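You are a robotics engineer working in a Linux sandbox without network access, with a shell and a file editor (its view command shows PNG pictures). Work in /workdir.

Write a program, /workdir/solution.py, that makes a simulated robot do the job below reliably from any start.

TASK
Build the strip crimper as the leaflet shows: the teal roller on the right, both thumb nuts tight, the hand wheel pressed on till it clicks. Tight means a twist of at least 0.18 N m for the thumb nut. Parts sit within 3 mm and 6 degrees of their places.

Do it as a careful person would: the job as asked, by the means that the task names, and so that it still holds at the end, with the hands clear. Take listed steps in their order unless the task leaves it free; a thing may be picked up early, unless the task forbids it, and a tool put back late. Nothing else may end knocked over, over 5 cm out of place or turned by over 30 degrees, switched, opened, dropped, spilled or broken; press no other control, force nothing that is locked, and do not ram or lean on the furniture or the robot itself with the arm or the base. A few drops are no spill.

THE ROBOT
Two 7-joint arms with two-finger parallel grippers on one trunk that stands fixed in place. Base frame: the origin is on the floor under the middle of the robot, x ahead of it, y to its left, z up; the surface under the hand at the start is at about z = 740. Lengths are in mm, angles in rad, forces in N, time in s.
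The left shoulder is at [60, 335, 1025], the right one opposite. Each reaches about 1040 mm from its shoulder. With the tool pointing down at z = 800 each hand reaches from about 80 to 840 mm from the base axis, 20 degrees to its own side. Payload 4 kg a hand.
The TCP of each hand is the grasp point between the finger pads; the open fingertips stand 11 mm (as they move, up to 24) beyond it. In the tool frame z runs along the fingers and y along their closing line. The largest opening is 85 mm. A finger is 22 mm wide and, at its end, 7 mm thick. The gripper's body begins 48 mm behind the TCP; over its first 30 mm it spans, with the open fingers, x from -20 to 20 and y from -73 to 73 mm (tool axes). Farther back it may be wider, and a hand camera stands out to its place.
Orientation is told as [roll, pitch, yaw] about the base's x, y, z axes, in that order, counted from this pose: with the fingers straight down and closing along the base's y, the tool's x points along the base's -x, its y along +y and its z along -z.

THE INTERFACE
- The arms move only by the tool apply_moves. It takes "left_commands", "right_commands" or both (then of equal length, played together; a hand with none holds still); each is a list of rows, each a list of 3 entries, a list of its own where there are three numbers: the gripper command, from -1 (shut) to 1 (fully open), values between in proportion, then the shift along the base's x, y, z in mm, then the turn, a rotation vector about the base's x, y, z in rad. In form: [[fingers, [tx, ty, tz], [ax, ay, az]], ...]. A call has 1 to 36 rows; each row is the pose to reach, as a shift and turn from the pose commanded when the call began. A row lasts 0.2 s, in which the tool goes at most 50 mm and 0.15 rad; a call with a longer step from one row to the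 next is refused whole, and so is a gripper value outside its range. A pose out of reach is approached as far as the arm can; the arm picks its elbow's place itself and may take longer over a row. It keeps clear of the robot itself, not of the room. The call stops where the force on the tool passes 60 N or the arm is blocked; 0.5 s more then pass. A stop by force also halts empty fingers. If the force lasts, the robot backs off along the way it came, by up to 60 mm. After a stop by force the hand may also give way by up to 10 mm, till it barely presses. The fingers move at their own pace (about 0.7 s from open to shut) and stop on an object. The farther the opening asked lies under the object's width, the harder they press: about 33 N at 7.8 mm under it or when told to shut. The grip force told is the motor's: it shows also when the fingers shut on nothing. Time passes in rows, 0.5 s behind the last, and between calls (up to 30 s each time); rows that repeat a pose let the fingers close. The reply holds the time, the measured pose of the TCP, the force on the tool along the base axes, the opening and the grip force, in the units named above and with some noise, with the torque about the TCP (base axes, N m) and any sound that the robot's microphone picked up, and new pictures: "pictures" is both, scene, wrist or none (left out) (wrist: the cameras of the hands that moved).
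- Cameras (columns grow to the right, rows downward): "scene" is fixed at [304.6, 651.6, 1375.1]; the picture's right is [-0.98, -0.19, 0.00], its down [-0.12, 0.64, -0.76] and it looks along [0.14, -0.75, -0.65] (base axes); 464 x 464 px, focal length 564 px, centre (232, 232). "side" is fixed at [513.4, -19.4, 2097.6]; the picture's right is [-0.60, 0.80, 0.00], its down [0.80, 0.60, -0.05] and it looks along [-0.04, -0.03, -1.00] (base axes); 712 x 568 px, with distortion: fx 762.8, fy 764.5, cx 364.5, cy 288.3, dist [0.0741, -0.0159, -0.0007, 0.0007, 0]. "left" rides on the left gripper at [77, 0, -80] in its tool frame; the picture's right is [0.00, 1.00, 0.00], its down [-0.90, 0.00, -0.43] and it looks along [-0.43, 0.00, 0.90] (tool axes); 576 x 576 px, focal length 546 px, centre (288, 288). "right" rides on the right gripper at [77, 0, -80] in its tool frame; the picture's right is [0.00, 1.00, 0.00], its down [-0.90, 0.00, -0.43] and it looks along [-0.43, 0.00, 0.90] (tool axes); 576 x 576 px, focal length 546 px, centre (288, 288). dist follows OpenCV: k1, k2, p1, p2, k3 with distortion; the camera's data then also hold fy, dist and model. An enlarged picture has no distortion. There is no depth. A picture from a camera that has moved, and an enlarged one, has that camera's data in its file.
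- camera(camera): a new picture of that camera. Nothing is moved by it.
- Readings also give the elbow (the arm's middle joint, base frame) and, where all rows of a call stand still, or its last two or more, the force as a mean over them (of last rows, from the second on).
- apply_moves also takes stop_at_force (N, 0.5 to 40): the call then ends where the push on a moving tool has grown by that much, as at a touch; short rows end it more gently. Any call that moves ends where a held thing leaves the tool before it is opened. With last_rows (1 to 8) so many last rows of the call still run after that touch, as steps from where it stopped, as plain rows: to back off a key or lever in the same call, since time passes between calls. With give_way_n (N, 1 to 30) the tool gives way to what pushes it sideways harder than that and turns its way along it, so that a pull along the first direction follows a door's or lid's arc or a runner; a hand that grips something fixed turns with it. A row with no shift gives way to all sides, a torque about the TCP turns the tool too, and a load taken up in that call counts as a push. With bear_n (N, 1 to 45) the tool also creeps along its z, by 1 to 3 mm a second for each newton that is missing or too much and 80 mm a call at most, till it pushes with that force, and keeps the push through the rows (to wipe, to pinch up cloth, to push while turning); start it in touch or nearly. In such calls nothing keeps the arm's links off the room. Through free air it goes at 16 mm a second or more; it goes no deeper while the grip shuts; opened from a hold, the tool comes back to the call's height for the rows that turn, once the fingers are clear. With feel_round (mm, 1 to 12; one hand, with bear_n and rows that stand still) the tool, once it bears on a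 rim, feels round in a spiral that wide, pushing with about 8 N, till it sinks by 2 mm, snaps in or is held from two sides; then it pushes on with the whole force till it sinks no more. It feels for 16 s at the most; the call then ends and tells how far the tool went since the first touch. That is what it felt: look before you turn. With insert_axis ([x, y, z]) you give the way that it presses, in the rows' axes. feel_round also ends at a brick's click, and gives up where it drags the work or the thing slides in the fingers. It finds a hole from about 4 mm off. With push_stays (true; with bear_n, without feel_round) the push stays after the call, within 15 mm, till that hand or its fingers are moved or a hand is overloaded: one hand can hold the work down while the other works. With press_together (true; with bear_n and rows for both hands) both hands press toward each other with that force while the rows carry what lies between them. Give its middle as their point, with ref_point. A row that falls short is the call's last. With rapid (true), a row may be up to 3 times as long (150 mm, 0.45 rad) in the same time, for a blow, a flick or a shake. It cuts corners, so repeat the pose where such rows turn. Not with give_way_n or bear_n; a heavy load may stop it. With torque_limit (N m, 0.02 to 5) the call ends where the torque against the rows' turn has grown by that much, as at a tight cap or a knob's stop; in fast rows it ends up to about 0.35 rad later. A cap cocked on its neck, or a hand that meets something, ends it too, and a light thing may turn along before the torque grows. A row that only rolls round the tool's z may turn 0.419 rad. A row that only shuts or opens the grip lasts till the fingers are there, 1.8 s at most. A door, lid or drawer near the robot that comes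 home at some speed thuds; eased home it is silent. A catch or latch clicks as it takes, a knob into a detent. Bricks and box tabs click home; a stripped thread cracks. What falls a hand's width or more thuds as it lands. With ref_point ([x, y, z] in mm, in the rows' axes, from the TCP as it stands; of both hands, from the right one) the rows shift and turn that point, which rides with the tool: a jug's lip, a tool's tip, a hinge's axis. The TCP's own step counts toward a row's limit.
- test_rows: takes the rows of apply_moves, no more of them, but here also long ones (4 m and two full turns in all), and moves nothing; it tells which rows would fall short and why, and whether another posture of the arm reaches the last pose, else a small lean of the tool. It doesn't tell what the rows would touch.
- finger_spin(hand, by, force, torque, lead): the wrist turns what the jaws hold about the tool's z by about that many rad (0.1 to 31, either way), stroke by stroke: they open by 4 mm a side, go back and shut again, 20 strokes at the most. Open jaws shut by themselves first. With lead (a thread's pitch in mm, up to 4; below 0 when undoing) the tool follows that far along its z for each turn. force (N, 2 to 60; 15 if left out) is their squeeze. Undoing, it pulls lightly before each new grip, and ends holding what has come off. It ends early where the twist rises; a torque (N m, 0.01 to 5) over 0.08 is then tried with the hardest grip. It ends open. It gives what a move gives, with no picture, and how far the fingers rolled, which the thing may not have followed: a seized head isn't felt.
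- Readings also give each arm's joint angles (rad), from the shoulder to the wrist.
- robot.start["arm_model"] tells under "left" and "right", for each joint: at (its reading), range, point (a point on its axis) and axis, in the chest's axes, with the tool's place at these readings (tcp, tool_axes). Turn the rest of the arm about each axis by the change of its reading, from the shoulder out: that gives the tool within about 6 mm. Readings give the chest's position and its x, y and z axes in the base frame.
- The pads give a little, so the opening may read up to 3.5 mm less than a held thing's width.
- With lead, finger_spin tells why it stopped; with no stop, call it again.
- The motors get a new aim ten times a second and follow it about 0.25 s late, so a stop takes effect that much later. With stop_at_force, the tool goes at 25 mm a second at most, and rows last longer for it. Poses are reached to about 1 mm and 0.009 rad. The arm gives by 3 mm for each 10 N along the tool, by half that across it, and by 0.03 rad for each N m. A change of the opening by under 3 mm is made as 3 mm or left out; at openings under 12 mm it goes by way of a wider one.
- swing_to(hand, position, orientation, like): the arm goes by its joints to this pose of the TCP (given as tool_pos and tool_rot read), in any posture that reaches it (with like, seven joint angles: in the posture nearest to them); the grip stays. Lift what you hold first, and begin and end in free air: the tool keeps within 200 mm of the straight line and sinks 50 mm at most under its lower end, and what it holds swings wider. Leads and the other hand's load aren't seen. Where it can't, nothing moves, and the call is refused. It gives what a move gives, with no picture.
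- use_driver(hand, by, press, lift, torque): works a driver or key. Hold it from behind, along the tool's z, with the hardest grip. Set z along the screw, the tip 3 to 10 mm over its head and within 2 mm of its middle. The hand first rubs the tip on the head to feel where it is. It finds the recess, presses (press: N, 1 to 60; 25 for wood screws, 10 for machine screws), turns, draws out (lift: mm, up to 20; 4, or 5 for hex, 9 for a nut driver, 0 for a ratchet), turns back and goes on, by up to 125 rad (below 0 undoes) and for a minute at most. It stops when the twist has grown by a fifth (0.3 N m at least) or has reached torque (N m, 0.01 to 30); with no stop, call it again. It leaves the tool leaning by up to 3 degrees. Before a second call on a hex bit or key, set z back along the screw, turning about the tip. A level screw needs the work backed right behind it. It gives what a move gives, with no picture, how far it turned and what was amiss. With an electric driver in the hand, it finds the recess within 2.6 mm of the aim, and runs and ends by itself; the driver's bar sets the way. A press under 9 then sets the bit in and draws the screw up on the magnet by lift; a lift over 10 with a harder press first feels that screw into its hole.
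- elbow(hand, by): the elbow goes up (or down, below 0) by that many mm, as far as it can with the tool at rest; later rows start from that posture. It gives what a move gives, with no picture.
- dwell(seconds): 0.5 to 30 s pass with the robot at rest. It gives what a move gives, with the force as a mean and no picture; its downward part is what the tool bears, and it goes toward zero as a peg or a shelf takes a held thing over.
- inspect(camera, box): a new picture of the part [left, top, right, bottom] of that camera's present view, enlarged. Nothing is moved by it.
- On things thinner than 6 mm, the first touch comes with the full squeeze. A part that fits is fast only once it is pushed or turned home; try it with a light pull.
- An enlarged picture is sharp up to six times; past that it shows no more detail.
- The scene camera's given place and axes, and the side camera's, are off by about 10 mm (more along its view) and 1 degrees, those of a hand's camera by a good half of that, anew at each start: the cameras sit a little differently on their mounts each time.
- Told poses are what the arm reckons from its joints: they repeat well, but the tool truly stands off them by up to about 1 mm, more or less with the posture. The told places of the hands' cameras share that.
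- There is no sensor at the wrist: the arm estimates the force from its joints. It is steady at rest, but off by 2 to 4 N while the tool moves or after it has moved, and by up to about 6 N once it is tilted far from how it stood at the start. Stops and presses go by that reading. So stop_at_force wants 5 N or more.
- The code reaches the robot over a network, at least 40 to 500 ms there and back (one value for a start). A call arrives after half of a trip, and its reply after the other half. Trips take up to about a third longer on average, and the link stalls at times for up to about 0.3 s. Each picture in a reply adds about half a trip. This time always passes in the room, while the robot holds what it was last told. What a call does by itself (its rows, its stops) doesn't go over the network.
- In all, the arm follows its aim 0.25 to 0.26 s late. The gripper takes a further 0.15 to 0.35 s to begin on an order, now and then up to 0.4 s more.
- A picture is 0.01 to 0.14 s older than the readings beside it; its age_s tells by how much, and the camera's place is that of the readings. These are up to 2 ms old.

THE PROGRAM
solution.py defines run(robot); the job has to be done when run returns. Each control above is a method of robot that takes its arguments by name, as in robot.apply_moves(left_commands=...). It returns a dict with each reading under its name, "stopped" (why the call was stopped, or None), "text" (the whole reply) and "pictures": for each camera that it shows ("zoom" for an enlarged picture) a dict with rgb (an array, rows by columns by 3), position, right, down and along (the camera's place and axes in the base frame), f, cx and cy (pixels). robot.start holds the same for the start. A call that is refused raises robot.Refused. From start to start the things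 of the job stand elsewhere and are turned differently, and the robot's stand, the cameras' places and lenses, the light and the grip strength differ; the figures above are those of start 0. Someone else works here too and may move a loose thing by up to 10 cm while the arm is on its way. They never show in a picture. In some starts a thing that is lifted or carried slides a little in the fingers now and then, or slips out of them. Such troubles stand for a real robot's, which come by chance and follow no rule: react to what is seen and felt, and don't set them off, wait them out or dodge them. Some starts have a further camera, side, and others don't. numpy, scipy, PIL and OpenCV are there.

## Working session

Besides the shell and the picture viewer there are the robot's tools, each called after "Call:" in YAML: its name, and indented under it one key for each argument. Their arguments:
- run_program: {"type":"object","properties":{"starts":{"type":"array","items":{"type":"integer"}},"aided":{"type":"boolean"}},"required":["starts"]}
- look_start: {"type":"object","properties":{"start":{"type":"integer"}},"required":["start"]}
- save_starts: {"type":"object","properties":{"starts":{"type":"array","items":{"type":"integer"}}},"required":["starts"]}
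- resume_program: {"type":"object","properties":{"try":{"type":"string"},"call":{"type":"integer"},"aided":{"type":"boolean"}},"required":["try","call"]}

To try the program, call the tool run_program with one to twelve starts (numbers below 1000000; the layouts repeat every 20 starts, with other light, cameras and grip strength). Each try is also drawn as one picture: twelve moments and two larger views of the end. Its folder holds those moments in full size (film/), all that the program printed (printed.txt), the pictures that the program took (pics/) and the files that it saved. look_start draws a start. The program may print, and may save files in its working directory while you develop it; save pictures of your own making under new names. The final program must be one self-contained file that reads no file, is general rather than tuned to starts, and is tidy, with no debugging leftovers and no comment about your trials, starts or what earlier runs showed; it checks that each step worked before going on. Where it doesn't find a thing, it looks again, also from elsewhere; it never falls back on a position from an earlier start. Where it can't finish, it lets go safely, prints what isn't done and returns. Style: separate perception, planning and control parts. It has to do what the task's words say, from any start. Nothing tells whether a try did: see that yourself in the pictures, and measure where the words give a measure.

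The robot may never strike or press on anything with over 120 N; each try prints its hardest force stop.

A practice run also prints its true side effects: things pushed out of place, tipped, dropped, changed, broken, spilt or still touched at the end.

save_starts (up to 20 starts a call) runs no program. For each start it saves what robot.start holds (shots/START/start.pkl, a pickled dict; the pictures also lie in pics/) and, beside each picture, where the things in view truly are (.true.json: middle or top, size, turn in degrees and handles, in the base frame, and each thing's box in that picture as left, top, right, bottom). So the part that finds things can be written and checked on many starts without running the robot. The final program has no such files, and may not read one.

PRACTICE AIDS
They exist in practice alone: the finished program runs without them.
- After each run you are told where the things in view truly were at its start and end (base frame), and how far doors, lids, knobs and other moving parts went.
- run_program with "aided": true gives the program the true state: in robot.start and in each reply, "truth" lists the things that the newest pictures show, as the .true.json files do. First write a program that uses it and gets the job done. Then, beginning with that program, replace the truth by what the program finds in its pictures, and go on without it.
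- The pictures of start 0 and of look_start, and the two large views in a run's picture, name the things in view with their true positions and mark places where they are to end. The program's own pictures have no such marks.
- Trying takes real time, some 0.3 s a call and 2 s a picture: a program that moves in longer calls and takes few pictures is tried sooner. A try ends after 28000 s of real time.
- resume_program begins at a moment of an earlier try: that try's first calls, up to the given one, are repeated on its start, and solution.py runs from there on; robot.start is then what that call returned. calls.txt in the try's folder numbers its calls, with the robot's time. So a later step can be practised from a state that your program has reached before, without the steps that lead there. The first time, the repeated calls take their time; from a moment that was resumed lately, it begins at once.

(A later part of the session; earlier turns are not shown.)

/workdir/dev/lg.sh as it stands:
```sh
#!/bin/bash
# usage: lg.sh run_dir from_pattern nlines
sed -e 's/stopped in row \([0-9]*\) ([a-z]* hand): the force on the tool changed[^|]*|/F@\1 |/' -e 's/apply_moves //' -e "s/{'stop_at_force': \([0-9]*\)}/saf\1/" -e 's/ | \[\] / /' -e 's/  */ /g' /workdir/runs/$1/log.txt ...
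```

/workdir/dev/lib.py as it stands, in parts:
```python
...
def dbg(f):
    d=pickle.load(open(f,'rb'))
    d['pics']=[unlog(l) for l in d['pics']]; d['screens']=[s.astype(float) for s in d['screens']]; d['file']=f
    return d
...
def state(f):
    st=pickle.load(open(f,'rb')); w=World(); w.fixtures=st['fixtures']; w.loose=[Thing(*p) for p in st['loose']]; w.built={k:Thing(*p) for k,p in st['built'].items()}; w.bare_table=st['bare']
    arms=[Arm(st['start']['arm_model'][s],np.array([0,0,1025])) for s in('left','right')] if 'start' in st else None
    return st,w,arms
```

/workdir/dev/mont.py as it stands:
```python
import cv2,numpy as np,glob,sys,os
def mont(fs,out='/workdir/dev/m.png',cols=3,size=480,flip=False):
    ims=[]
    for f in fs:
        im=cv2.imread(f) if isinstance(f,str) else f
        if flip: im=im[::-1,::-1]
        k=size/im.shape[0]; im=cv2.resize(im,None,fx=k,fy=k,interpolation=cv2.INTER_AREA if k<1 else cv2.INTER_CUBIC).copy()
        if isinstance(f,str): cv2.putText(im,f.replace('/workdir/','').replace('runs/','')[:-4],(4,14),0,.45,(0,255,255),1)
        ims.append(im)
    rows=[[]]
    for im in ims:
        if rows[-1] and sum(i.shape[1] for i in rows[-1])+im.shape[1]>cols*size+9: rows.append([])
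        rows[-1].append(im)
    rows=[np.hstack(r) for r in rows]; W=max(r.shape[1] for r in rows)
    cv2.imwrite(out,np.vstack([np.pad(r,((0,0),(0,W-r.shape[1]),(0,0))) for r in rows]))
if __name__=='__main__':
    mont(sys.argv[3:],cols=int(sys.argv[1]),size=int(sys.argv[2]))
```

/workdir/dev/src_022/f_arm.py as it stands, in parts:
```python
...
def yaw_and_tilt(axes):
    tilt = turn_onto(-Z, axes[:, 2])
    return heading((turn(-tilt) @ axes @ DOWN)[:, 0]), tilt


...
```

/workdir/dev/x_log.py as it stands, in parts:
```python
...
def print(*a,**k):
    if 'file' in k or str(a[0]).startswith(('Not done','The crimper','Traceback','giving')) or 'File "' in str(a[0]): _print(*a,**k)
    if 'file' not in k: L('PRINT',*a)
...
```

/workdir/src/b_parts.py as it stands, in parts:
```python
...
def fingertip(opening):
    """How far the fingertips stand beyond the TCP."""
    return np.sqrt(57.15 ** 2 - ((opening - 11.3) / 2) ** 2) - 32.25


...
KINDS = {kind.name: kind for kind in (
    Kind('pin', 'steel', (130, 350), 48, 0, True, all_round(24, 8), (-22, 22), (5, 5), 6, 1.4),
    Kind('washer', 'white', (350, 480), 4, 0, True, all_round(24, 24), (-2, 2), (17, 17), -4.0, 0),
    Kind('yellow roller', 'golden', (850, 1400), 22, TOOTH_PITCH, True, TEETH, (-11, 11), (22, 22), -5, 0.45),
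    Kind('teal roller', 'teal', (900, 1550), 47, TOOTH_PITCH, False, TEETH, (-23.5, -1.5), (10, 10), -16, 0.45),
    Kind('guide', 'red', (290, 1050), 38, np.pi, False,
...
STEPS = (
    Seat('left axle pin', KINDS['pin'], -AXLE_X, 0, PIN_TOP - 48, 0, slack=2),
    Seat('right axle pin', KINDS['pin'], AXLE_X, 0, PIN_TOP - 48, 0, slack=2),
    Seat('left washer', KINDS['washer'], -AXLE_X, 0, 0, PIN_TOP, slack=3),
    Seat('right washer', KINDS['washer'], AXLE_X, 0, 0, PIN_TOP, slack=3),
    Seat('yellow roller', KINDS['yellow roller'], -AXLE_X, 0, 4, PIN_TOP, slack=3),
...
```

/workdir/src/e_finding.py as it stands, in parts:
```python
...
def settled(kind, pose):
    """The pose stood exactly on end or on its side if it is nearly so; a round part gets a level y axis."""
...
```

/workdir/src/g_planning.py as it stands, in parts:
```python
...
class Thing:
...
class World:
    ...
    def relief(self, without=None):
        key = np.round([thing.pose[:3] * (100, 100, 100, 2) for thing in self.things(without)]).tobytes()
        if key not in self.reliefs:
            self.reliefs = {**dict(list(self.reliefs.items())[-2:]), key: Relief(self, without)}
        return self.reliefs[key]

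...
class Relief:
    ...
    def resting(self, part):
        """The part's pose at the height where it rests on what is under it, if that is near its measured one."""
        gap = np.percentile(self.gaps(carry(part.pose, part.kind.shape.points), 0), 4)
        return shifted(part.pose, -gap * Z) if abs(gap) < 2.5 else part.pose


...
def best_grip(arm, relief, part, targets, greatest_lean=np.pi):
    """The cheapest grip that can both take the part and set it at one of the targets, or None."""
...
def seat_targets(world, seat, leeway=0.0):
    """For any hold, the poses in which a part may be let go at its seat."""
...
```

```bash
cd /workdir; python dev/mont.py 2 380 runs/023_start34/d032*.jpg runs/023_start34/d034*.jpg runs/023_start34/d053*.jpg runs/023_start34/d033*.jpg
```

```text
(no output)
```

View /workdir/dev/m.png

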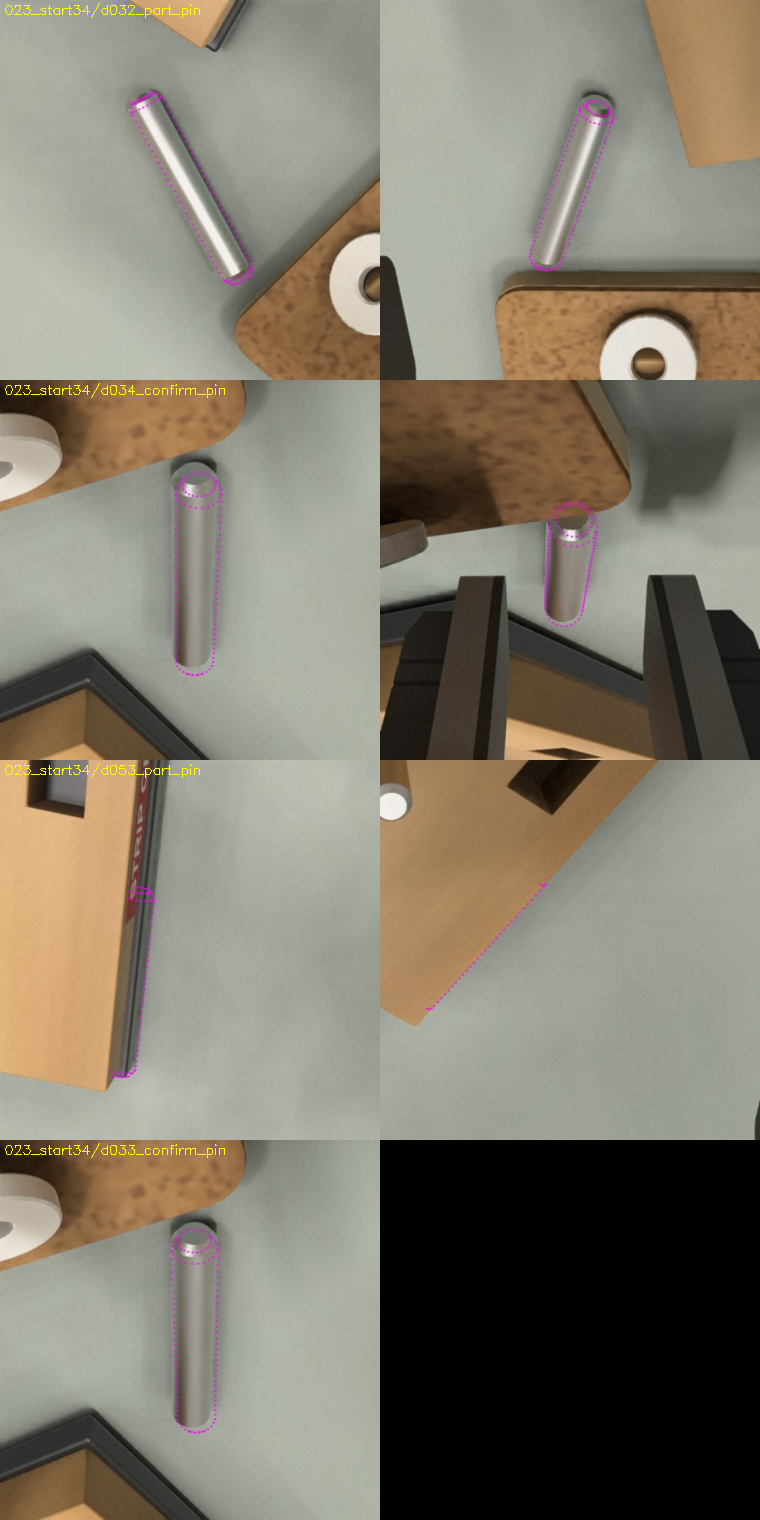

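```bash
cd /workdir; dev/lg.sh 023_start35 "===== hand wheel" 22 170; echo; dev/lg.sh 023_start23 "DROPPED spacer" 110 190 | grep -v "flat\|fixtures\|SURVEY\|elbow"
```

```text
[850 1884s] ===== hand wheel rss 375
[850 1884s] pick right wheel [ 303. -384. 751.] cost 5.2 open 52 yaw,tilt (2.96, array([ 0.05, 0.29, -0. ]))
[856 1896s] d153 confirm wheel 0.87 [ 0.2 -0.7 0.1 -0. 0.1 -0.1] ERR [-1.5 -0.4 0.2] truetilt 0
[858 1900s] d154 confirm wheel 0.48 [-0. 0. -0.1 -0. -0. 0.1] ERR [-1.5 -0.4 0.1] truetilt 0
[860 1906s] take True 38.7 39.4
[862 1910s] DROPPED wheel at [ 303. -384. 818.]
[862 1910s] PRINT hand wheel: test drop
[863 1911s] {} | | ['heard: thud, thud, thud, thud'] F [0.3, 0.7, -0.3] T [-0.13, 0.12, 0.06] P [308.4, -385.1, 834.5] w 48.3
[865 1914s] ===== hand wheel rss 375
[874 1928s] elbow {'hand': 'right', 'by': 200} | | ['right hand out of reach, approached as far as the arm can: row 1'] F [-0.3, -0.1, 0.2] T [0.07, -0.14, 0.1] P [381.0,
[889 1945s] elbow {'hand': 'left', 'by': 200} | | ['left hand out of reach, approached as far as the arm can: row 1'] F [4.0, 1.6, 0.5] T [-0.34, 0.33, 0.08] P [471.4, 23
[891 1948s] elbow {'hand': 'left', 'by': 200} | | ['left hand out of reach, approached as far as the arm can: row 1'] F [1.5, 0.5, 0.2] T [-0.29, 0.04, 0.06] P [402.1, 78
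[903 1960s] SURVEY s155
[903 1960s] fixtures [('leaflet', [649.0, -84.0], -89), ('roller board', [466.0, 180.0], -78), ('frame board', [448.0, -331.0], -90), ('base', [469.0, -56.0], -128)]
[903 1960s] sightings wheel []
[903 1960s] PRINT hand wheel: no wheel was found
[905 1968s] ===== hand wheel rss 378
[933 2000s] SURVEY s156
[933 2000s] fixtures [('leaflet', [649.0, -84.0], -89), ('roller board', [466.0, 180.0], -78), ('frame board', [448.0, -331.0], -90), ('base', [469.0, -56.0], -128)]
[933 2000s] sightings wheel []
[933 2000s] PRINT hand wheel: no wheel was found
[935 2007s] ===== hand wheel rss 378
[962 2038s] SURVEY s157

[404 830s] DROPPED spacer at [ 495. -146. 842.]
[404 830s] PRINT left spacer: test drop
[407 834s] ===== left spacer rss 346
[440 880s] sightings spacer [[434, -7], [463, -154], [427, -112], [244, -458], [481, 20], [510, -145], [444, 19]]
[444 892s] d086 part spacer 0.00 [434.4 -6.6 751. ] tilt 0.0 ERR [-29.6 152.4 3. ] truetilt 90
[449 904s] d087 part spacer 0.55 [ 464.2 -157.6 747.2] tilt 89.5 ERR [ 0.2 1.4 -0.8] truetilt 90
[449 904s] pick right spacer [ 323. -325. 748.] cost 12.8 open 29 yaw,tilt (-3.0, array([-0.08, 0.6 , 0. ]))
[456 920s] d088 confirm spacer 0.74 [-0.2 0.3 -0.1 0. -0. 0.3] ERR [-0.5 0.9 -0.2] truetilt 90
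[458 925s] d089 confirm spacer 0.63 [-0.2 -0.1 -0.3 -0. 0. 0. ] ERR [-0.7 0.8 -0.5] truetilt 90
[459 932s] saf6 | F@29 F [2.5, 1.7, 0.2] T [-0.1, 0.33, 0.13] P [338.0, -323.1, 765.7] w 29.6
[461 935s] take True 15.6 16
[463 938s] d090 held spacer 0.60 [-0.9 0. 23.4] d [ 0.5 0. -0.5 0. 0.1 0.1] ERR [ 0.2 0. -0.2] truetilt 90 
[463 938s] SET_DOWN
[463 938s] target (array([350., -10., 754.]), np.float64(0.0))
[466 944s] {} | stopped in row 3 (right hand): the held thing left the tool; the commanded pose is now the measured one F [-0.2, -0.9, 0.6] T [0.46, -0.1, 0.04] P [380.4, -175.5, 865.2] w 0.
[466 944s] PRINT left spacer: the right arm was stopped: stopped in row 3 (right hand): the held thing left the tool; the commanded pose is now the measured one
[469 948s] ===== left spacer rss 346
[504 996s] sightings spacer [[311, -173], [245, -514], [246, -479], [321, 115], [481, -148], [427, -111], [434, -5]]
[510 1011s] d092 part spacer 0.66 [ 311.8 -173.5 747.4] tilt 90.0 ERR [-1.2 0.5 -0.6] truetilt 90
[510 1011s] pick right spacer [ 312. -174. 747.] cost 20.3 open 29 yaw,tilt (1.54, array([-0.94, 0.34, 0. ]))
[521 1037s] d093 confirm spacer 0.73 [-0.3 -0.1 0. 0. -0. -0.1] ERR [-1.5 0.4 -0.3] truetilt 90
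[523 1042s] d094 confirm spacer 0.71 [ 0. -0.1 0. 0. 0. -0. ] ERR [-1.4 0.3 -0.3] truetilt 90
[524 1049s] saf6 | F@24 F [2.3, -0.4, 4.4] T [0.18, 0.16, 0.01] P [319.2, -156.2, 768.3] w 29.1
[525 1050s] PRINT left spacer: the fingers met something beside the spacer
[528 1056s] ===== left spacer rss 393
[569 1111s] sightings spacer [[311, -174], [428, -122], [510, -145], [244, 365], [243, -365], [450, 20], [465, -141]]
[575 1126s] d096 part spacer 0.72 [ 312.4 -173.6 747.6] tilt 89.8 ERR [-0.6 0.4 -0.4] truetilt 90
[575 1126s] pick left spacer [ 312. -174. 748.] cost 20.9 open 29 yaw,tilt (1.53, array([-0.94, 0.34, 0. ]))
[585 1152s] d097 confirm spacer 0.81 [-0.6 0.3 0. -0. 0. -0.4] ERR [-1.2 0.8 -0.3] truetilt 90
[587 1157s] d098 confirm spacer 0.76 [ 0.1 -0.1 0. 0. -0. -0.2] ERR [-1.1 0.7 -0.3] truetilt 90
[588 1164s] saf6 | F@27 F [0.9, -1.0, 1.2] T [-0.02, 0.11, -0.24] P [319.2, -156.6, 766.6] w 29.6
[589 1166s] PRINT left spacer: the fingers met something beside the spacer
[592 1172s] ===== left spacer rss 393
[624 1216s] sightings spacer [[312, -169], [427, -112], [435, -2], [297, -135]]
[629 1228s] d100 part spacer 0.75 [ 312.2 -173.3 747.7] tilt 90.0 ERR [-0.8 0.7 -0.3] truetilt 90
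[629 1228s] pick right spacer [ 464. -158. 747.] cost 21.6 open 23 yaw,tilt (2.61, array([ 0.54, 0.37, -0. ]))
[636 1246s] d101 confirm spacer 0.72 [-1.2 -0.3 0. 0. 0. -0.1] ERR [-1. 1.1 -0.6] truetilt 90
[638 1252s] d102 confirm spacer 0.43 [ 0. -0.1 0.1 -0. -0. 0. ] ERR [-0.9 1.1 -0.5] truetilt 90
[639 1258s] saf6 | F@22 F [2.8, 0.8, 1.2] T [-0.04, 0.21, 0.33] P [476.5, -174.5, 769.2] w 23.6
[641 1261s] take True 15.9 16
[642 1264s] {} | stopped in row 13 (right hand): the held thing left the tool; the commanded pose is now the measured one F [0.7, 0.6, -3.6] T [0.3, -0.04, 0.08] P [477.2, -174.9, 859.0] w 0
[642 1264s] PRINT left spacer: the right arm was stopped: stopped in row 13 (right hand): the held thing left the tool; the commanded pose is now the measured one
[645 1268s] ===== left spacer rss 405
[681 1318s] sightings spacer [[592, -186], [427, -117], [435, -6], [428, -96], [430, -68], [349, 109], [504, 85]]
[686 1331s] d104 part spacer 0.66 [ 593.1 -187.9 748.4] tilt 89.8 ERR [-0.9 1.1 0.4] truetilt 90
[686 1331s] pick left spacer [ 312. -173. 748.] cost 24.5 open 29 yaw,tilt (1.39, array([ 0., -0., 0.]))
[691 1353s] d105 confirm spacer 0.82 [ 0.3 0.1 0. 0. -0. -0.4] ERR [-0.5 0.9 -0.2] truetilt 90
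[693 1357s] d106 confirm spacer 0.82 [-0. 0. -0.1 0. -0. -0.1] ERR [-0.5 0.9 -0.3] truetilt 90
[695 1363s] take True 15.6 16
[697 1367s] d107 held spacer 0.77 [-11.4 0. 19.6] d [ 0.2 0. -0. -0. -0.1 -0.1] ERR [-0.1 1.4 -0.7] truetilt 90 
[697 1367s] SET_DOWN
[697 1367s] target (array([350., -40., 748.]), np.float64(90.0))
[699 1370s] d108 held spacer 0.79 [-11.4 0. 19.5] d [ 0.1 0. -0.1 -0. -0. -0. ] ERR [-0.4 0.8 -0.1] truetilt 90 
[701 1380s] saf5 | F@14 F [0.7, 1.1, -0.6] T [-0.26, 0.09, -0.01] P [341.4, -47.4, 767.2] w 15.6
[708 1391s] d109 part spacer 0.86 [350.9 -41.1 747.8] tilt 90.2 ERR [-0.1 0.9 -0.2] truetilt 90
[708 1391s] pick left spacer [351. -41. 748.] cost 10.0 open 29 yaw,tilt (0.65, array([ 0.37, -0.48, 0. ]))
[712 1405s] d110 confirm spacer 0.86 [ 0.6 -0.2 0. 0. -0. 0.1] ERR [ 0.5 0.7 -0.3] truetilt 90
[714 1410s] d111 confirm spacer 0.70 [-0.1 0.1 0. 0. -0. -0.2] ERR [ 0.3 0.8 -0.3] truetilt 90
[715 1417s] saf6 | F@28 F [-1.1, 1.5, -1.3] T [-0.17, -0.28, -0.12] P [340.3, -50.8, 765.6] w 29.1
[717 1420s] take True 15.9 16
[719 1423s] d112 held spacer 0.70 [-1.3 0. 23.8] d [-0.3 0. -0.3 -0. 0. -0.2] ERR [-0.5 0.7 -0.4] truetilt 90 
[719 1423s] SET_DOWN
[719 1423s] target (array([360., 30., 754.]), np.float64(0.0))
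[725 1432s] d113 held spacer 0.87 [-1.3 0. 23.7] d [ 0.1 0. -0.1 -0. 0. -0.1] ERR [-1.3 0.5 -1. ] truetilt 180 
[726 1435s] saf8 | stopped in row 10 (left hand): the held thing left the tool; the commanded pose is now the measured one F [0.0, -1.9, 1.6] T [0.24, -0.26, -0.29] P [378.8, 36.2, 819.8] w 
[726 1435s] PRINT left spacer: the spot for the spacer is not free
[729 1440s] ===== left spacer rss 405
[759 1480s] sightings spacer [[385, 42], [435, -5], [479, 20], [483, -144], [508, -145], [443, 19], [427, -117]]
[763 1492s] d115 part spacer 0.64 [385.1 41.7 747.8] tilt 90.5 ERR [-0.9 1.7 -0.2] truetilt 90
[763 1492s] pick left spacer [385. 42. 748.] cost 10.1 open 29 yaw,tilt (0.54, array([ 0.31, -0.52, 0. ]))
[769 1513s] d116 confirm spacer 0.82 [ 1. -0.3 0. 0. -0. -0.3] ERR [ 0.1 1.3 -0.3] truetilt 90
[771 1518s] d117 confirm spacer 0.75 [-0.1 -0.1 0.2 0. -0. 0.1] ERR [ 0. 1.2 -0.1] truetilt 90
[773 1524s] take True 15.9 16
[775 1528s] d118 held spacer 0.67 [-0.1 0. 22.1] d [ 0.1 0. 0.1 -0. 0.2 -0. ] ERR [-0.4 0.1 0.1] truetilt 90 
[775 1528s] SET_DOWN
[775 1528s] target (array([370., 40., 754.]), np.float64(0.0))
[786 1543s] d119 held spacer 0.86 [-0.1 -0. 22.1] d [ 0. -0. 0. 0. 0.1 0. ] ERR [-0.4 1.2 -0.9] truetilt 0 
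[788 1552s] saf5 | F@15 F [-2.0, -0.4, -0.1] T [0.06, -0.15, -0.21] P [358.1, 26.3, 766.2] w 15.9
[798 1568s] d120 part spacer 0.86 [369.7 39.8 753.4] tilt 0.1 ERR [-1.3 0.8 0.4] truetilt 0
[798 1568s] pick left spacer [370. 40. 753.] cost 3.2 open 29 yaw,tilt (2.36, array([-0., 0., 0.]))
[801 1577s] d121 confirm spacer 0.84 [ 0.2 -0.1 -0. -0. -0. -0. ] ERR [-1.1 0.7 0.4] truetilt 0
[803 1581s] d122 confirm spacer 0.86 [-0.2 0.1 0.1 0. -0. -0.1] ERR [-1.2 0.8 0.5] truetilt 0
[805 1587s] take True 15.9 16
[807 1590s] d123 held spacer 0.79 [-0.5 -0. 22. ] d [ 0.2 -0. 0.3 -0. -0.1 -0. ] ERR [-0.2 0.9 -0.2] truetilt 0 
[807 1590s] target (array([490., -5., 780.]), np.float64(0.0))
[809 1593s] d124 held spacer 0.84 [-0.5 -0. 22. ] d [-0. 0. 0.1 -0. -0. -0. ] ERR [-0.7 0.3 0.4] truetilt 0 
[810 1593s] d125 base 0.85 [485.4 -62.9 763.5] d [-0.3 -0.4 0. 0. -0.1 0. ]
[811 1597s] feel True off home [-0.1 0.3 51.8 -0.2 0.2 -0.1]
[813 1598s] d126 held spacer 0.85 [-0.5 -0. 22.1] d [-0. -0. 0. -0. -0. -0.] ERR [-0.2 1.1 -0. ] truetilt 0 
[814 1598s] d127 base 0.79 [485.7 -62.8 763.7] d [ 0.2 0.1 0.2 -0.1 -0. -0.1]
[817 1614s] feel True off home [-0.1 -0.4 0.3 0.2 -0. 0.1]
[821 1620s] d128 built spacer 0.80 d [-0.2 -0.1 0.1 -0. -0.1 0.1] ERR [-0.3 1. 0.2] truetilt 0
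[821 1620s] ===== right spacer rss 405
[821 1620s] pick left spacer [ 593. -188. 748.] cost 26.0 open 29 yaw,tilt (2.13, array([-0.32, -0.2 , 0. ]))
```

```bash
cd /workdir; dev/lg.sh 023_start23 "DROPPED plate" 62 170 | grep -v "flat\|fixtures\|SURVEY\|elbow"; echo; dev/lg.sh 023_start26 "DROPPED plate" 50 170 | grep -v "flat\|fixtures\|SURVEY\|elbow"
```

```text
[903 1790s] DROPPED plate at [ 502. -107. 833.]
[903 1790s] PRINT top plate: test drop
[906 1795s] ===== top plate rss 405
[937 1837s] sightings plate [[509, -139], [498, -179]]
[942 1848s] d146 part plate 0.68 [ 508.7 -140.4 766.6] tilt 19.9 ERR [-0.3 0.6 -1.4] truetilt 20
[942 1848s] pick right plate [ 509. -140. 767.] cost 7.8 open 45 yaw,tilt (-1.87, array([ 0.35, -0.03, 0. ]))
[947 1863s] d147 confirm plate 0.87 [-0.5 0.1 0.1 -0.2 0.1 0. ] ERR [-0.8 0.7 -1.7] truetilt 20
[949 1868s] d148 confirm plate 0.77 [ 0. 0.2 0.2 -0.3 0.1 -0. ] ERR [-0.8 0.9 -1.6] truetilt 20
[951 1873s] take True 32.0 32.3
[953 1876s] d149 held plate 0.81 [34.2 -0.1 20.7] d [ 0.5 -0.1 0. -0. 0.2 -0.4] ERR [-1.4 1.7 -0.5] truetilt 20 
[953 1876s] target (array([486., -63., 795.]), np.float64(0.1))
[956 1880s] d150 held plate 0.80 [34.2 -0.1 20.6] d [ 0. -0. -0.1 -0. 0.2 0. ] ERR [-1.4 0.7 -0.4] truetilt 0 
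[957 1880s] d151 base 0.88 [484.9 -62.2 763.4] d [-0.9 0.3 -0.3 -0. 0. 0.1]
[958 1884s] feel True off home [ 0.7 0.4 31. 0.1 -0.2 -0.3]
[960 1885s] d152 held plate 0.81 [34.2 -0.1 20.5] d [ 0. -0. -0.1 -0. 0. 0. ] ERR [-1.5 1.1 -0.9] truetilt 0 
[961 1885s] d153 base 0.90 [484.8 -62.2 763.3] d [-0.1 -0. -0.1 -0. 0.1 0. ]
[963 1895s] saf6 | F@28 F [0.8, 1.1, 2.5] T [0.22, -0.05, 0.17] P [483.5, -96.6, 815.8] w 32.0
[963 1895s] feel False off home [-0.4 -0. 2.1 0.3 0.3 0.2]
[967 1900s] d154 built plate 0.85 d [-0.3 -0.1 3. 1.9 -0.6 0.1] ERR [-1.4 0.7 -0.2] truetilt 3
[973 1907s] d155 base 0.55 [485.5 -62.9 763.2] d [ 0.6 -0.7 -0.1 0. -0.1 -0.1]
[973 1907s] d156 built plate 0.67 d [-0.6 0.2 2.7 2.2 -1.1 0.2] ERR [-1.2 0.2 -0.6] truetilt 3
[977 1913s] d157 part plate 0.69 [484.9 -62.7 795.7] tilt 3.2 ERR [-1.1 0.3 -0.3] truetilt 3
[977 1913s] PRINT top plate: the top plate is not on its seat
[979 1919s] ===== top plate rss 405
[1007 1959s] pick left plate [485. -63. 796.] cost 0.4 open 45 yaw,tilt (1.51, array([ 0., -0., 0.]))
[1011 1970s] d159 confirm plate 0.68 [ 0.2 0. -0. 0.1 -0. -0.2] ERR [-0.9 0.3 -0.4] truetilt 3
[1013 1974s] d160 confirm plate 0.61 [ 0.1 0. -0. 0.2 -0. 0. ] ERR [-0.8 0.4 -0.4] truetilt 3
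[1015 1979s] take True 32.0 32.3
[1017 1981s] d161 held plate 0.73 [-0.1 -0. 19.9] d [ 0. -0. 0.2 -0. -1.5 0. ] ERR [-0.9 0.4 -0.3] truetilt 3 
[1017 1981s] target (array([486., -63., 795.]), np.float64(0.1))
[1019 1983s] d162 held plate 0.77 [-0.2 0. 20.1] d [-0. 0. 0.2 -0. -0.5 0. ] ERR [-0.8 0.9 -0.9] truetilt 1 
[1020 1983s] d163 base 0.86 [485.5 -62.6 763.1] d [-0. -0. -0.7 -0. 0. -0. ]
[1021 1987s] feel True off home [ 0.1 0.4 30. -0. 0.1 -0.3]
[1023 1988s] d164 held plate 0.79 [-0.2 0. 20.1] d [-0. 0. 0.1 0. -0.2 -0. ] ERR [-0.5 0.9 -1.1] truetilt 1 
[1024 1988s] d165 base 0.86 [485.5 -62.7 763.2] d [-0.1 -0.1 0.1 -0.1 0. -0. ]
[1026 1998s] feel True off home [ 0.2 -0.7 -0.2 0.1 0.1 -0.1]
[1030 2004s] d166 built plate 0.88 d [ 0. -0.3 -0.3 0.5 -0. -0.2] ERR [-0.5 1.1 -0.6] truetilt 0
[1030 2004s] ===== left thumb nut rss 405
[1030 2004s] pick left nut [ 295. -153. 746.] cost 1.0 open 39 yaw,tilt (2.09, array([ 0., -0., 0.]))
[1033 2010s] d167 confirm nut 0.76 [-1.6 5.4 0. 0. 0. 0. ] ERR [-0.4 0.5 0.4] truetilt 0
[1035 2015s] d168 confirm nut 0.72 [-0. -0.1 -0. 0. 0. -0.2] ERR [-0.4 0.4 0.3] truetilt 0
[1037 2020s] take True 26.0 26
[1039 2024s] d169 held nut 0.76 [ 0.2 0. 22.5] d [ 0.1 0. -0. 0. -0.1 0. ] ERR [-0.6 0.4 0.3] truetilt 1 
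[1039 2024s] target (array([490., -5., 809.]), np.float64(0.0))
[1041 2028s] d170 held nut 0.73 [ 0.3 0. 22.4] d [ 0. 0. -0.1 0. -0.1 -0. ] ERR [-0.8 0.6 -0. ] truetilt 1 
[1042 2028s] d171 base 0.83 [485.2 -62.5 763. ] d [-0.3 0.2 -0.2 -0.1 0. 0.1]
[1043 2031s] feel True off home [-0.5 0.7 19.1 -0.1 0.3 -0.4]
[1045 2032s] d172 held nut 0.72 [ 0.3 0. 22.3] d [ 0. -0. -0.1 0. -0. -0. ] ERR [-1. 0.8 -0.5] truetilt 1 
[1046 2032s] d173 base 0.83 [485.2 -62.6 762.7] d [-0. -0.1 -0.3 -0. 0.1 -0. ]
[1048 2039s] saf6 | F@12 F [0.4, -0.1, 0.1] T [0.03, 0.09, -0.04] P [490.4, -5.0, 831.1] w 26.0
[1048 2039s] feel False off home [ 0.6 -0.3 7.6 -0. -0.3 0.1]
[1052 2044s] d174 built nut 0.79 d [ 0.1 -0. 7.1 0.3 0.3 -0.2] ERR [-1.5 1.3 0.2] truetilt 0
[1054 2046s] d175 base 0.83 [485.2 -62.3 762.6] d [ 0.1 0.3 -0.1 0. -0. -0.1]
[1057 2119s] finger_spin {'hand': 'left', 'by': np.float64(25.132741228718345), 'force': 15, 'torque': 0.21, 'lead': 1.0} | | ['fingers rolled: 16.057', 'strokes: 6'] F [
[1059 2179s] finger_spin {'hand': 'left', 'by': np.float64(25.132741228718345), 'force': 15, 'torque': 0.21, 'lead': 1.0} | | ['fingers rolled: 12.566', 'strokes: 5'] F [
[1061 2236s] finger_spin {'hand': 'left', 'by': np.float64(25.132741228718345), 'force': 15, 'torque': 0.21, 'lead': 1.0} | the twist at the wrist rose to the torque aske
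[1062 2249s] finger_spin {'hand': 'left', 'by': 1, 'force': 15, 'torque': 0.29, 'lead': 1.0} | the twist at the wrist rose to the torque asked for | ['fingers rolled: 0.0

[736 1521s] DROPPED plate at [ 519. -340. 799.]
[736 1521s] PRINT top plate: test drop
[739 1527s] ===== top plate rss 370
[776 1583s] sightings plate [[518, -332]]
[781 1595s] d127 part plate 0.94 [ 518.2 -332.6 753.7] tilt 9.2 ERR [ 0.2 -1.6 -0.3] truetilt 9
[781 1595s] pick right plate [ 518. -333. 754.] cost 6.3 open 45 yaw,tilt (1.56, array([-0.16, 0. , 0. ]))
[789 1613s] d128 confirm plate 0.89 [0.3 0.4 0.1 0.1 0. 2.4] ERR [ 0.5 -1.2 -0.6] truetilt 9
[791 1618s] d129 confirm plate 0.85 [-0.1 -0.1 0.1 0.2 0. 0. ] ERR [ 0.4 -1.3 -0.5] truetilt 9
[793 1623s] take True 32.0 32.3
[795 1627s] d130 held plate 0.77 [20.8 0.1 21.4] d [ 0.4 0.1 0.2 -0. 0. 0.3] ERR [ 0.4 -0.5 -1.1] truetilt 9 
[795 1627s] target (array([ 485., -178., 795.]), np.float64(0.1))
[797 1631s] d131 held plate 0.80 [21. 0.1 21.4] d [ 0.2 -0. 0. -0. -0.2 0. ] ERR [ 0.2 -0.2 -0.4] truetilt 0 
[798 1631s] d132 base 0.85 [ 485.4 -178.6 763.4] d [ 0. -0.5 -0. 0. -0.1 0.1]
[799 1634s] feel True off home [ 0. 0.6 31.4 0.4 0.2 0.1]
[801 1635s] d133 held plate 0.81 [21.1 0.1 21.4] d [ 0.1 -0. -0. -0. -0. 0. ] ERR [ 0.6 -1.1 -0.6] truetilt 0 
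[802 1635s] d134 base 0.84 [ 485.5 -178.6 763.7] d [ 0.1 -0. 0.3 0. -0.2 0. ]
[804 1646s] saf6 | F@28 F [1.1, -0.7, 0.7] T [0.15, 0.12, 0.07] P [484.1, -156.0, 816.3] w 32.0
[804 1646s] feel False off home [ 0.6 0.2 1.9 -0.5 -0.4 0.1]
[808 1652s] d135 built plate 0.89 d [ 0.5 -0. 2.5 -1.9 0.2 0.1] ERR [-0.1 -0.7 -0.3] truetilt 3
[814 1659s] d136 base 0.68 [ 485.6 -178.1 763.4] d [ 0.1 0.5 -0.3 0. 0.1 -0.1]
[814 1659s] d137 built plate 0.78 d [ 0.3 -0.6 3.8 -2.4 1. 0.2] ERR [-0.1 -0.8 0.7] truetilt 3
[818 1666s] d138 part plate 0.82 [ 486. -178.6 796. ] tilt 2.5 ERR [ 0. -0.6 0. ] truetilt 3
[818 1666s] PRINT top plate: the top plate is not on its seat
[820 1674s] ===== top plate rss 370
[855 1726s] pick left plate [ 486. -179. 796.] cost 3.8 open 45 yaw,tilt (1.64, array([ 0., -0., 0.]))
[859 1739s] d140 confirm plate 0.69 [ 0.1 1.4 -0. -0.1 -0. 0.2] ERR [0.1 0.7 0. ] truetilt 3
[861 1743s] d141 confirm plate 0.59 [ 0.1 -0. -0.1 -0.2 -0. -0.1] ERR [ 0.2 0.7 -0.1] truetilt 3
[863 1749s] take True 32.0 32.3
[865 1751s] d142 held plate 0.77 [-0.3 -0.1 20. ] d [ 0. -0.1 0.4 -0. 1.3 -0. ] ERR [ 1. 0.3 -0.6] truetilt 2 
[865 1751s] target (array([ 485., -178., 795.]), np.float64(0.1))
[867 1753s] d143 held plate 0.79 [-0.3 -0.1 20. ] d [ 0. -0. 0. -0. 0.3 -0. ] ERR [ 0.5 0.5 -0.1] truetilt 1 
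[868 1753s] d144 base 0.80 [ 485.4 -176.9 763.4] d [ 0.1 1.2 0.1 0. -0. 0.3]
[869 1757s] feel True off home [ 1.1 -0.4 31.3 0.1 0.2 0.1]
[871 1758s] d145 held plate 0.82 [-0.3 -0.1 20. ] d [-0. -0. -0. 0. 0.1 -0. ] ERR [ 0.3 0.8 -0.6] truetilt 1 
[872 1758s] d146 base 0.82 [ 485.6 -176.8 763.3] d [ 0.2 0. -0.1 0.1 -0. 0. ]
[874 1768s] saf6 | F@25 F [0.3, 0.0, 1.3] T [0.05, -0.13, -0.13] P [486.1, -177.5, 817.4] w 32.0
[874 1768s] feel False off home [ 0.1 -0.5 4.6 0. 0.2 0.1]
[875 1776s] {'bear_n': 10, 'feel_round': 2.5, 'insert_axis': [0, 0, -1]} | stopped in row 3 (left hand): it sank and bears again, or is held from two sides; the commanded
[876 1778s] feel True off home [-1.1 0.7 -0. -1.1 -1. 0.3]
[880 1784s] d147 built plate 0.82 d [-1.2 0.5 0.4 0.3 -0.4 0.3] ERR [0.4 0.5 0.2] truetilt 0
[880 1784s] ===== left thumb nut rss 370
[880 1784s] pick right nut [ 314. -401. 747.] cost 4.9 open 39 yaw,tilt (2.88, array([ 0.08, 0.29, -0. ]))
[890 1808s] d148 confirm nut 0.78 [ 0.3 -0.4 0. 0. 0. 0.1] ERR [ 0.4 -1.4 0.5] truetilt 0
[892 1813s] d149 confirm nut 0.77 [-0. 0.1 0.1 -0. -0. 0.5] ERR [ 0.3 -1.4 0.7] truetilt 0
```

```bash
cd /workdir; dev/lg.sh 023_start28 "DROPPED spacer" 30 170 | grep -v "flat\|fixtures\|SURVEY\|elbow"; echo; dev/lg.sh 023_start28 "DROPPED nut" 26 170 | grep -v "flat\|fixtures\|SURVEY\|elbow";  echo; dev/lg.sh 023_start21 "===== right washer" 52 170 | grep -v "flat\|fixtures\|SURVEY\|elbow"
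```

```text
[628 1062s] DROPPED spacer at [ 575. -362. 837.]
[628 1062s] PRINT right spacer: test drop
[631 1066s] ===== right spacer rss 358
[668 1107s] sightings nut [[286, -148]]
[674 1120s] d111 part nut 0.79 [ 286.2 -147.9 746.5] tilt 0.6 ERR [-0.8 -0.9 0.5] truetilt 0
[674 1120s] sightings spacer [[592, -361], [293, -172], [286, -335], [339, -346], [433, -176], [432, 64], [436, -90]]
[679 1128s] d112 part spacer 0.71 [ 594. -362.1 748.9] tilt 90.0 ERR [-1. -0.1 0.9] truetilt 90
[679 1128s] pick right spacer [ 594. -362. 749.] cost 21.9 open 29 yaw,tilt (-0.06, array([ 0.24, -0.61, 0. ]))
[688 1143s] d113 confirm spacer 0.77 [ 2. -0.2 0. 0. -0. -0. ] ERR [ 1. -0.3 0.3] truetilt 90
[690 1148s] d114 confirm spacer 0.06 [-18.8 -0.1 0. 0. -0. -2. ] ERR [-54.8 54.6 0.3] truetilt 90
[690 1148s] PRINT right spacer: the spacer is no longer where it was
[693 1154s] ===== right spacer rss 390
[732 1200s] sightings spacer [[628, -417], [389, 21], [428, -77], [413, 57], [305, -328], [506, -83], [400, -6]]
[737 1211s] d116 part spacer 0.77 [ 631.1 -418. 748.9] tilt 90.0 ERR [-0.9 -1. 0.9] truetilt 90
[737 1211s] pick right spacer [ 631. -418. 749.] cost 21.1 open 29 yaw,tilt (-2.01, array([-0.34, 0.16, 0. ]))
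[741 1220s] d117 confirm spacer 0.81 [-0.1 -0.4 0. -0. 0. 0. ] ERR [-1. -1.4 0.2] truetilt 90
[743 1224s] d118 confirm spacer 0.70 [ 0.1 0.1 0.2 0. -0. 0. ] ERR [-0.9 -1.4 0.4] truetilt 90
[745 1229s] take True 16.0 16
[747 1232s] d119 held spacer 0.69 [ 0.4 0. 22.6] d [ 0.1 0. 0. 0. -0. 0. ] ERR [-0.8 -1.4 0.8] truetilt 90 
[747 1232s] SET_DOWN
[747 1232s] target (array([ 520., -420., 748.]), np.float64(90.0))
[754 1243s] d120 held spacer 0.66 [ 0.4 -0. 22.6] d [ 0. -0. 0. -0. -0.1 -0.1] ERR [-0. -0.6 0.5] truetilt 90 
[756 1252s] saf5 | F@14 F [-1.1, -0.4, 2.2] T [-0.01, 0.09, 0.08] P [519.7, -427.0, 769.7] w 16.0
[765 1264s] d121 part spacer 0.82 [ 521. -420. 748.5] tilt 90.1 ERR [-0. -1. 0.5] truetilt 90

[880 1645s] DROPPED nut at [ 302. -202. 835.]
[880 1645s] PRINT right thumb nut: test drop
[883 1648s] ===== right thumb nut rss 390
[916 1686s] sightings nut [[325, -181]]
[921 1696s] d151 part nut 0.77 [ 325.1 -182.6 746.7] tilt 179.1 ERR [-0.9 -0.6 0.7] truetilt 180
[921 1696s] pick left nut [ 325. -183. 747.] cost 30.6 open 39 yaw,tilt (-3.14, array([ 0. , -0.96, 0. ]))
[933 1719s] d152 confirm nut 0.73 [ 0.6 -1.1 0. -0. -0. 0.3] ERR [-0.3 -1.8 0.6] truetilt 180
[935 1724s] d153 confirm nut 0.69 [-0. -0.1 -0. -0. -0. 0.5] ERR [-0.3 -1.8 0.6] truetilt 180
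[936 1729s] saf6 | F@22 F [1.2, -0.6, 3.6] T [0.21, -0.03, -0.02] P [305.6, -184.4, 762.9] w 38.9
[937 1730s] PRINT right thumb nut: the fingers met something beside the nut
[940 1735s] ===== right thumb nut rss 390
[977 1777s] sightings nut [[324, -182]]
[982 1787s] d155 part nut 0.76 [ 325.1 -182.5 747. ] tilt 179.2 ERR [-0.9 -0.5 1. ] truetilt 180
[982 1787s] pick right nut [ 325. -183. 747.] cost 31.8 open 39 yaw,tilt (2.88, array([ 0.15, 0.57, -0. ]))
[988 1798s] d156 confirm nut 0.61 [0.2 0.4 0. 0. 0. 0.3] ERR [-0.7 -0.1 0.7] truetilt 180
[990 1802s] d157 confirm nut 0.54 [-0. 0. 0.1 0. 0. 0.3] ERR [-0.7 -0.1 0.9] truetilt 180
[991 1808s] saf6 | F@24 F [-0.4, 0.4, 3.0] T [0.07, -0.18, 0.17] P [337.0, -184.3, 765.4] w 39.2
[993 1811s] take True 25.5 26
[995 1814s] d158 held nut 0.73 [ 1.6 -0. 22.7] d [ 0. -0. 0. -0. 0. 0.] ERR [-1.1 -0.3 0. ] truetilt 180 
[995 1814s] SET_DOWN

[306 527s] ===== right washer rss 363
[306 527s] pick left washer [469. 208. 757.] cost 6.7 open 37 yaw,tilt (2.88, array([ 0., -0., 0.]))
[310 533s] d046 confirm washer 0.74 [ 0.2 0.1 0. 0. 0. -0.2] ERR [-0.5 -0.3 -0.8] truetilt 0
[312 538s] d047 confirm washer 0.69 [-0. 0. 0.1 0. 0. -0.6] ERR [-0.5 -0.2 -0.7] truetilt 0
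[315 544s] take True 24.1 24
[316 546s] {} | stopped in row 4 (left hand): the held thing left the tool; the commanded pose is now the measured one F [1.0, 0.4, -1.2] T [0.0, 0.1, 0.0] P [468.7, 208.
[316 546s] PRINT right washer: the left arm was stopped: stopped in row 4 (left hand): the held thing left the tool; the commanded pose is now the measured one
[319 551s] ===== right washer rss 363
[350 587s] sightings washer [[486, 218]]
[355 596s] d049 part washer 0.79 [486.1 218.7 749.2] tilt 0.5 ERR [ 0.1 -0.3 -0.8] truetilt 0
[355 596s] pick left washer [486. 219. 749.] cost 13.0 open 37 yaw,tilt (-3.14, array([ 0., -0., 0.]))
[360 605s] d050 confirm washer 0.80 [-0.2 -0.2 0. -0. 0. 0.2] ERR [-0. -0.6 -0.8] truetilt 0
[362 610s] d051 confirm washer 0.70 [ 0. -0.1 0. -0. 0. 0.2] ERR [-0. -0.6 -0.8] truetilt 0
[365 617s] take False 0.0 24
[365 617s] PRINT right washer: the fingers missed the washer
[368 622s] ===== right washer rss 363
[399 660s] sightings washer [[486, 215], [590, -591]]
[414 686s] d053 part washer 0.05 [ 600.6 -585.6 774.2] tilt 87.6 ERR [ 206.6 -616.6 8.2] truetilt 0
[423 701s] d054 part washer 0.81 [486. 215.3 749.1] tilt 0.6 ERR [ 0. -0.7 -0.9] truetilt 0
[423 701s] pick left washer [486. 215. 749.] cost 17.3 open 37 yaw,tilt (0.26, array([ 0., -0., 0.]))
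[426 706s] d055 confirm washer 0.80 [ 0. -0.2 0. 0. -0. -0.3] ERR [ 0. -0.9 -0.9] truetilt 0
[428 710s] d056 confirm washer 0.68 [ 0.2 -0.1 0.1 0. -0. -0.1] ERR [ 0.2 -1. -0.8] truetilt 0
[431 717s] take True 24.1 24
[432 718s] {} | stopped in row 4 (left hand): the held thing left the tool; the commanded pose is now the measured one F [2.9, 0.9, -0.1] T [0.14, 0.45, -0.07] P [493.2, 
[432 718s] PRINT right washer: the left arm was stopped: stopped in row 4 (left hand): the held thing left the tool; the commanded pose is now the measured one
[435 723s] ===== right washer rss 363
[465 758s] sightings washer [[486, 209], [198, 228]]
[472 770s] d058 part washer 0.00 [197.9 227.9 741. ] tilt 0.0 ERR [-196.1 196.9 -25. ] truetilt 0
[477 777s] d059 part washer 0.83 [486.1 209.6 749.8] tilt 0.3 ERR [-0.9 -0.4 -0.2] truetilt 0
[477 777s] pick left washer [486. 210. 750.] cost 13.2 open 37 yaw,tilt (2.62, array([ 0., -0., 0.]))
[481 785s] d060 confirm washer 0.81 [ 0.3 0.2 0. -0. 0. -0.1] ERR [-0.6 -0.2 -0.1] truetilt 0
[483 790s] d061 confirm washer 0.78 [ 0. -0.1 -0.1 -0. -0. -0.2] ERR [-0.6 -0.3 -0.2] truetilt 0
[486 796s] take True 23.5 24
[488 799s] d062 held washer 0.80 [-7.8 0. 22.6] d [ 0.1 0. -0.1 -0. -0.2 -0. ] ERR [-0.4 -0.4 0.1] truetilt 0 
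[488 799s] target (array([375., 1., 768.]), np.float64(0.1))
[491 804s] d063 held washer 0.77 [-7.7 0. 22.5] d [ 0. 0. -0.1 -0. -0.1 -0. ] ERR [-0.1 -0.4 0.1] truetilt 0 
[492 804s] d064 base 0.78 [384.6 16.5 763. ] d [ 0.2 0.5 -0.3 -0.1 -0.1 -0.1]
[493 807s] feel True off home [-0.6 0.4 40. 0.2 0. -0.2]
[495 808s] d065 held washer 0.74 [-7.7 0.1 22.5] d [ 0. 0. -0. -0. -0. -0.] ERR [ 0.1 0.1 -0.8] truetilt 0 
[496 808s] d066 base 0.76 [384.8 16.4 763. ] d [ 0.1 -0.1 -0. -0. -0. -0. ]
[499 820s] saf6 | F@19 F [-0.3, -0.7, 0.3] T [0.05, 0.03, -0.08] P [375.3, -5.3, 788.2] w 23.5
[499 820s] feel False off home [ 0.2 -0. 0.8 0.2 0.3 -0.2]
[503 826s] d067 built washer 0.68 d [-0.1 -0.1 0.3 0.4 0. 0.1] ERR [-0.5 -0.4 -0.8] truetilt 0
[503 826s] ===== yellow roller rss 366
```

```bash
cd /workdir; python dev/mont.py 2 400 runs/023_start21/d051*.jpg runs/023_start21/d056*.jpg; ls runs/023_start21/state* | tr '\n' ' '; cat > dev/t45.py <<'E'
from lib import *
for s,loc in (('319',None),('368',None)):
    st,w,arms=state('/workdir/runs/023_start21/state_%s.pkl'%s)
    d=dbg(glob.glob('/workdir/runs/023_start21/d0%s*.pkl'%{'319':49,'368':54}[s])[0])
    part=Thing('washer',settled(KINDS['washer'],d['pose'])); w.loose.append(part)
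    rel=w.relief(part)
    g=best_grip(arms[0],rel,part,seat_targets(w,STEPS[3]),0)
    pose=rel.resting(part); tool=pose@g.pose
    print(part.place,pose[:3,3],g.cost,g.opening,tool[:3,3],'tip z',tool[2,3]-fingertip(24),yaw_and_tilt(tool[:3,:3]), w.fixtures['roller board'][:3,3])
E
cd dev; python t45.py
```

```text
runs/023_start21/state_193.pkl runs/023_start21/state_256.pkl runs/023_start21/state_280.pkl runs/023_start21/state_306.pkl runs/023_start21/state_319.pkl runs/023_start21/state_368.pkl runs/023_start21/state_42.pkl runs/023_start21/state_435.pkl runs/023_start21/state_503.pkl runs/023_start21/state_518.pkl runs/023_start21/state_570.pkl runs/023_start21/state_633.pkl runs/023_start21/state_660.pkl runs/023_start21/state_684.pkl runs/023_start21/state_717.pkl runs/023_start21/state_779.pkl runs/023_start21/state_809.pkl runs/023_start21/state_832.pkl runs/023_start21/state_846.pkl runs/023_start21/state_910.pkl runs/023_start21/state_948.pkl runs/023_start21/state_987.pkl [486.137 218.678 749.155] [486.137 218.678 749.155] 12.97602563909556 37 [494.137 218.678 772.658] tip z 748.1118164016655 (-3.14158589224425, array([ 0., -0.,  0.])) [399.611 279.61  738.834]
[486.033 215.311 749.081] [486.033 215.311 749.081] 13.167407337803388 37 [494.033 215.311 772.7  ] tip z 748.1541748013985 (3.1415924569541436, array([ 0., -0.,  0.])) [399.608 279.3   738.807]
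```

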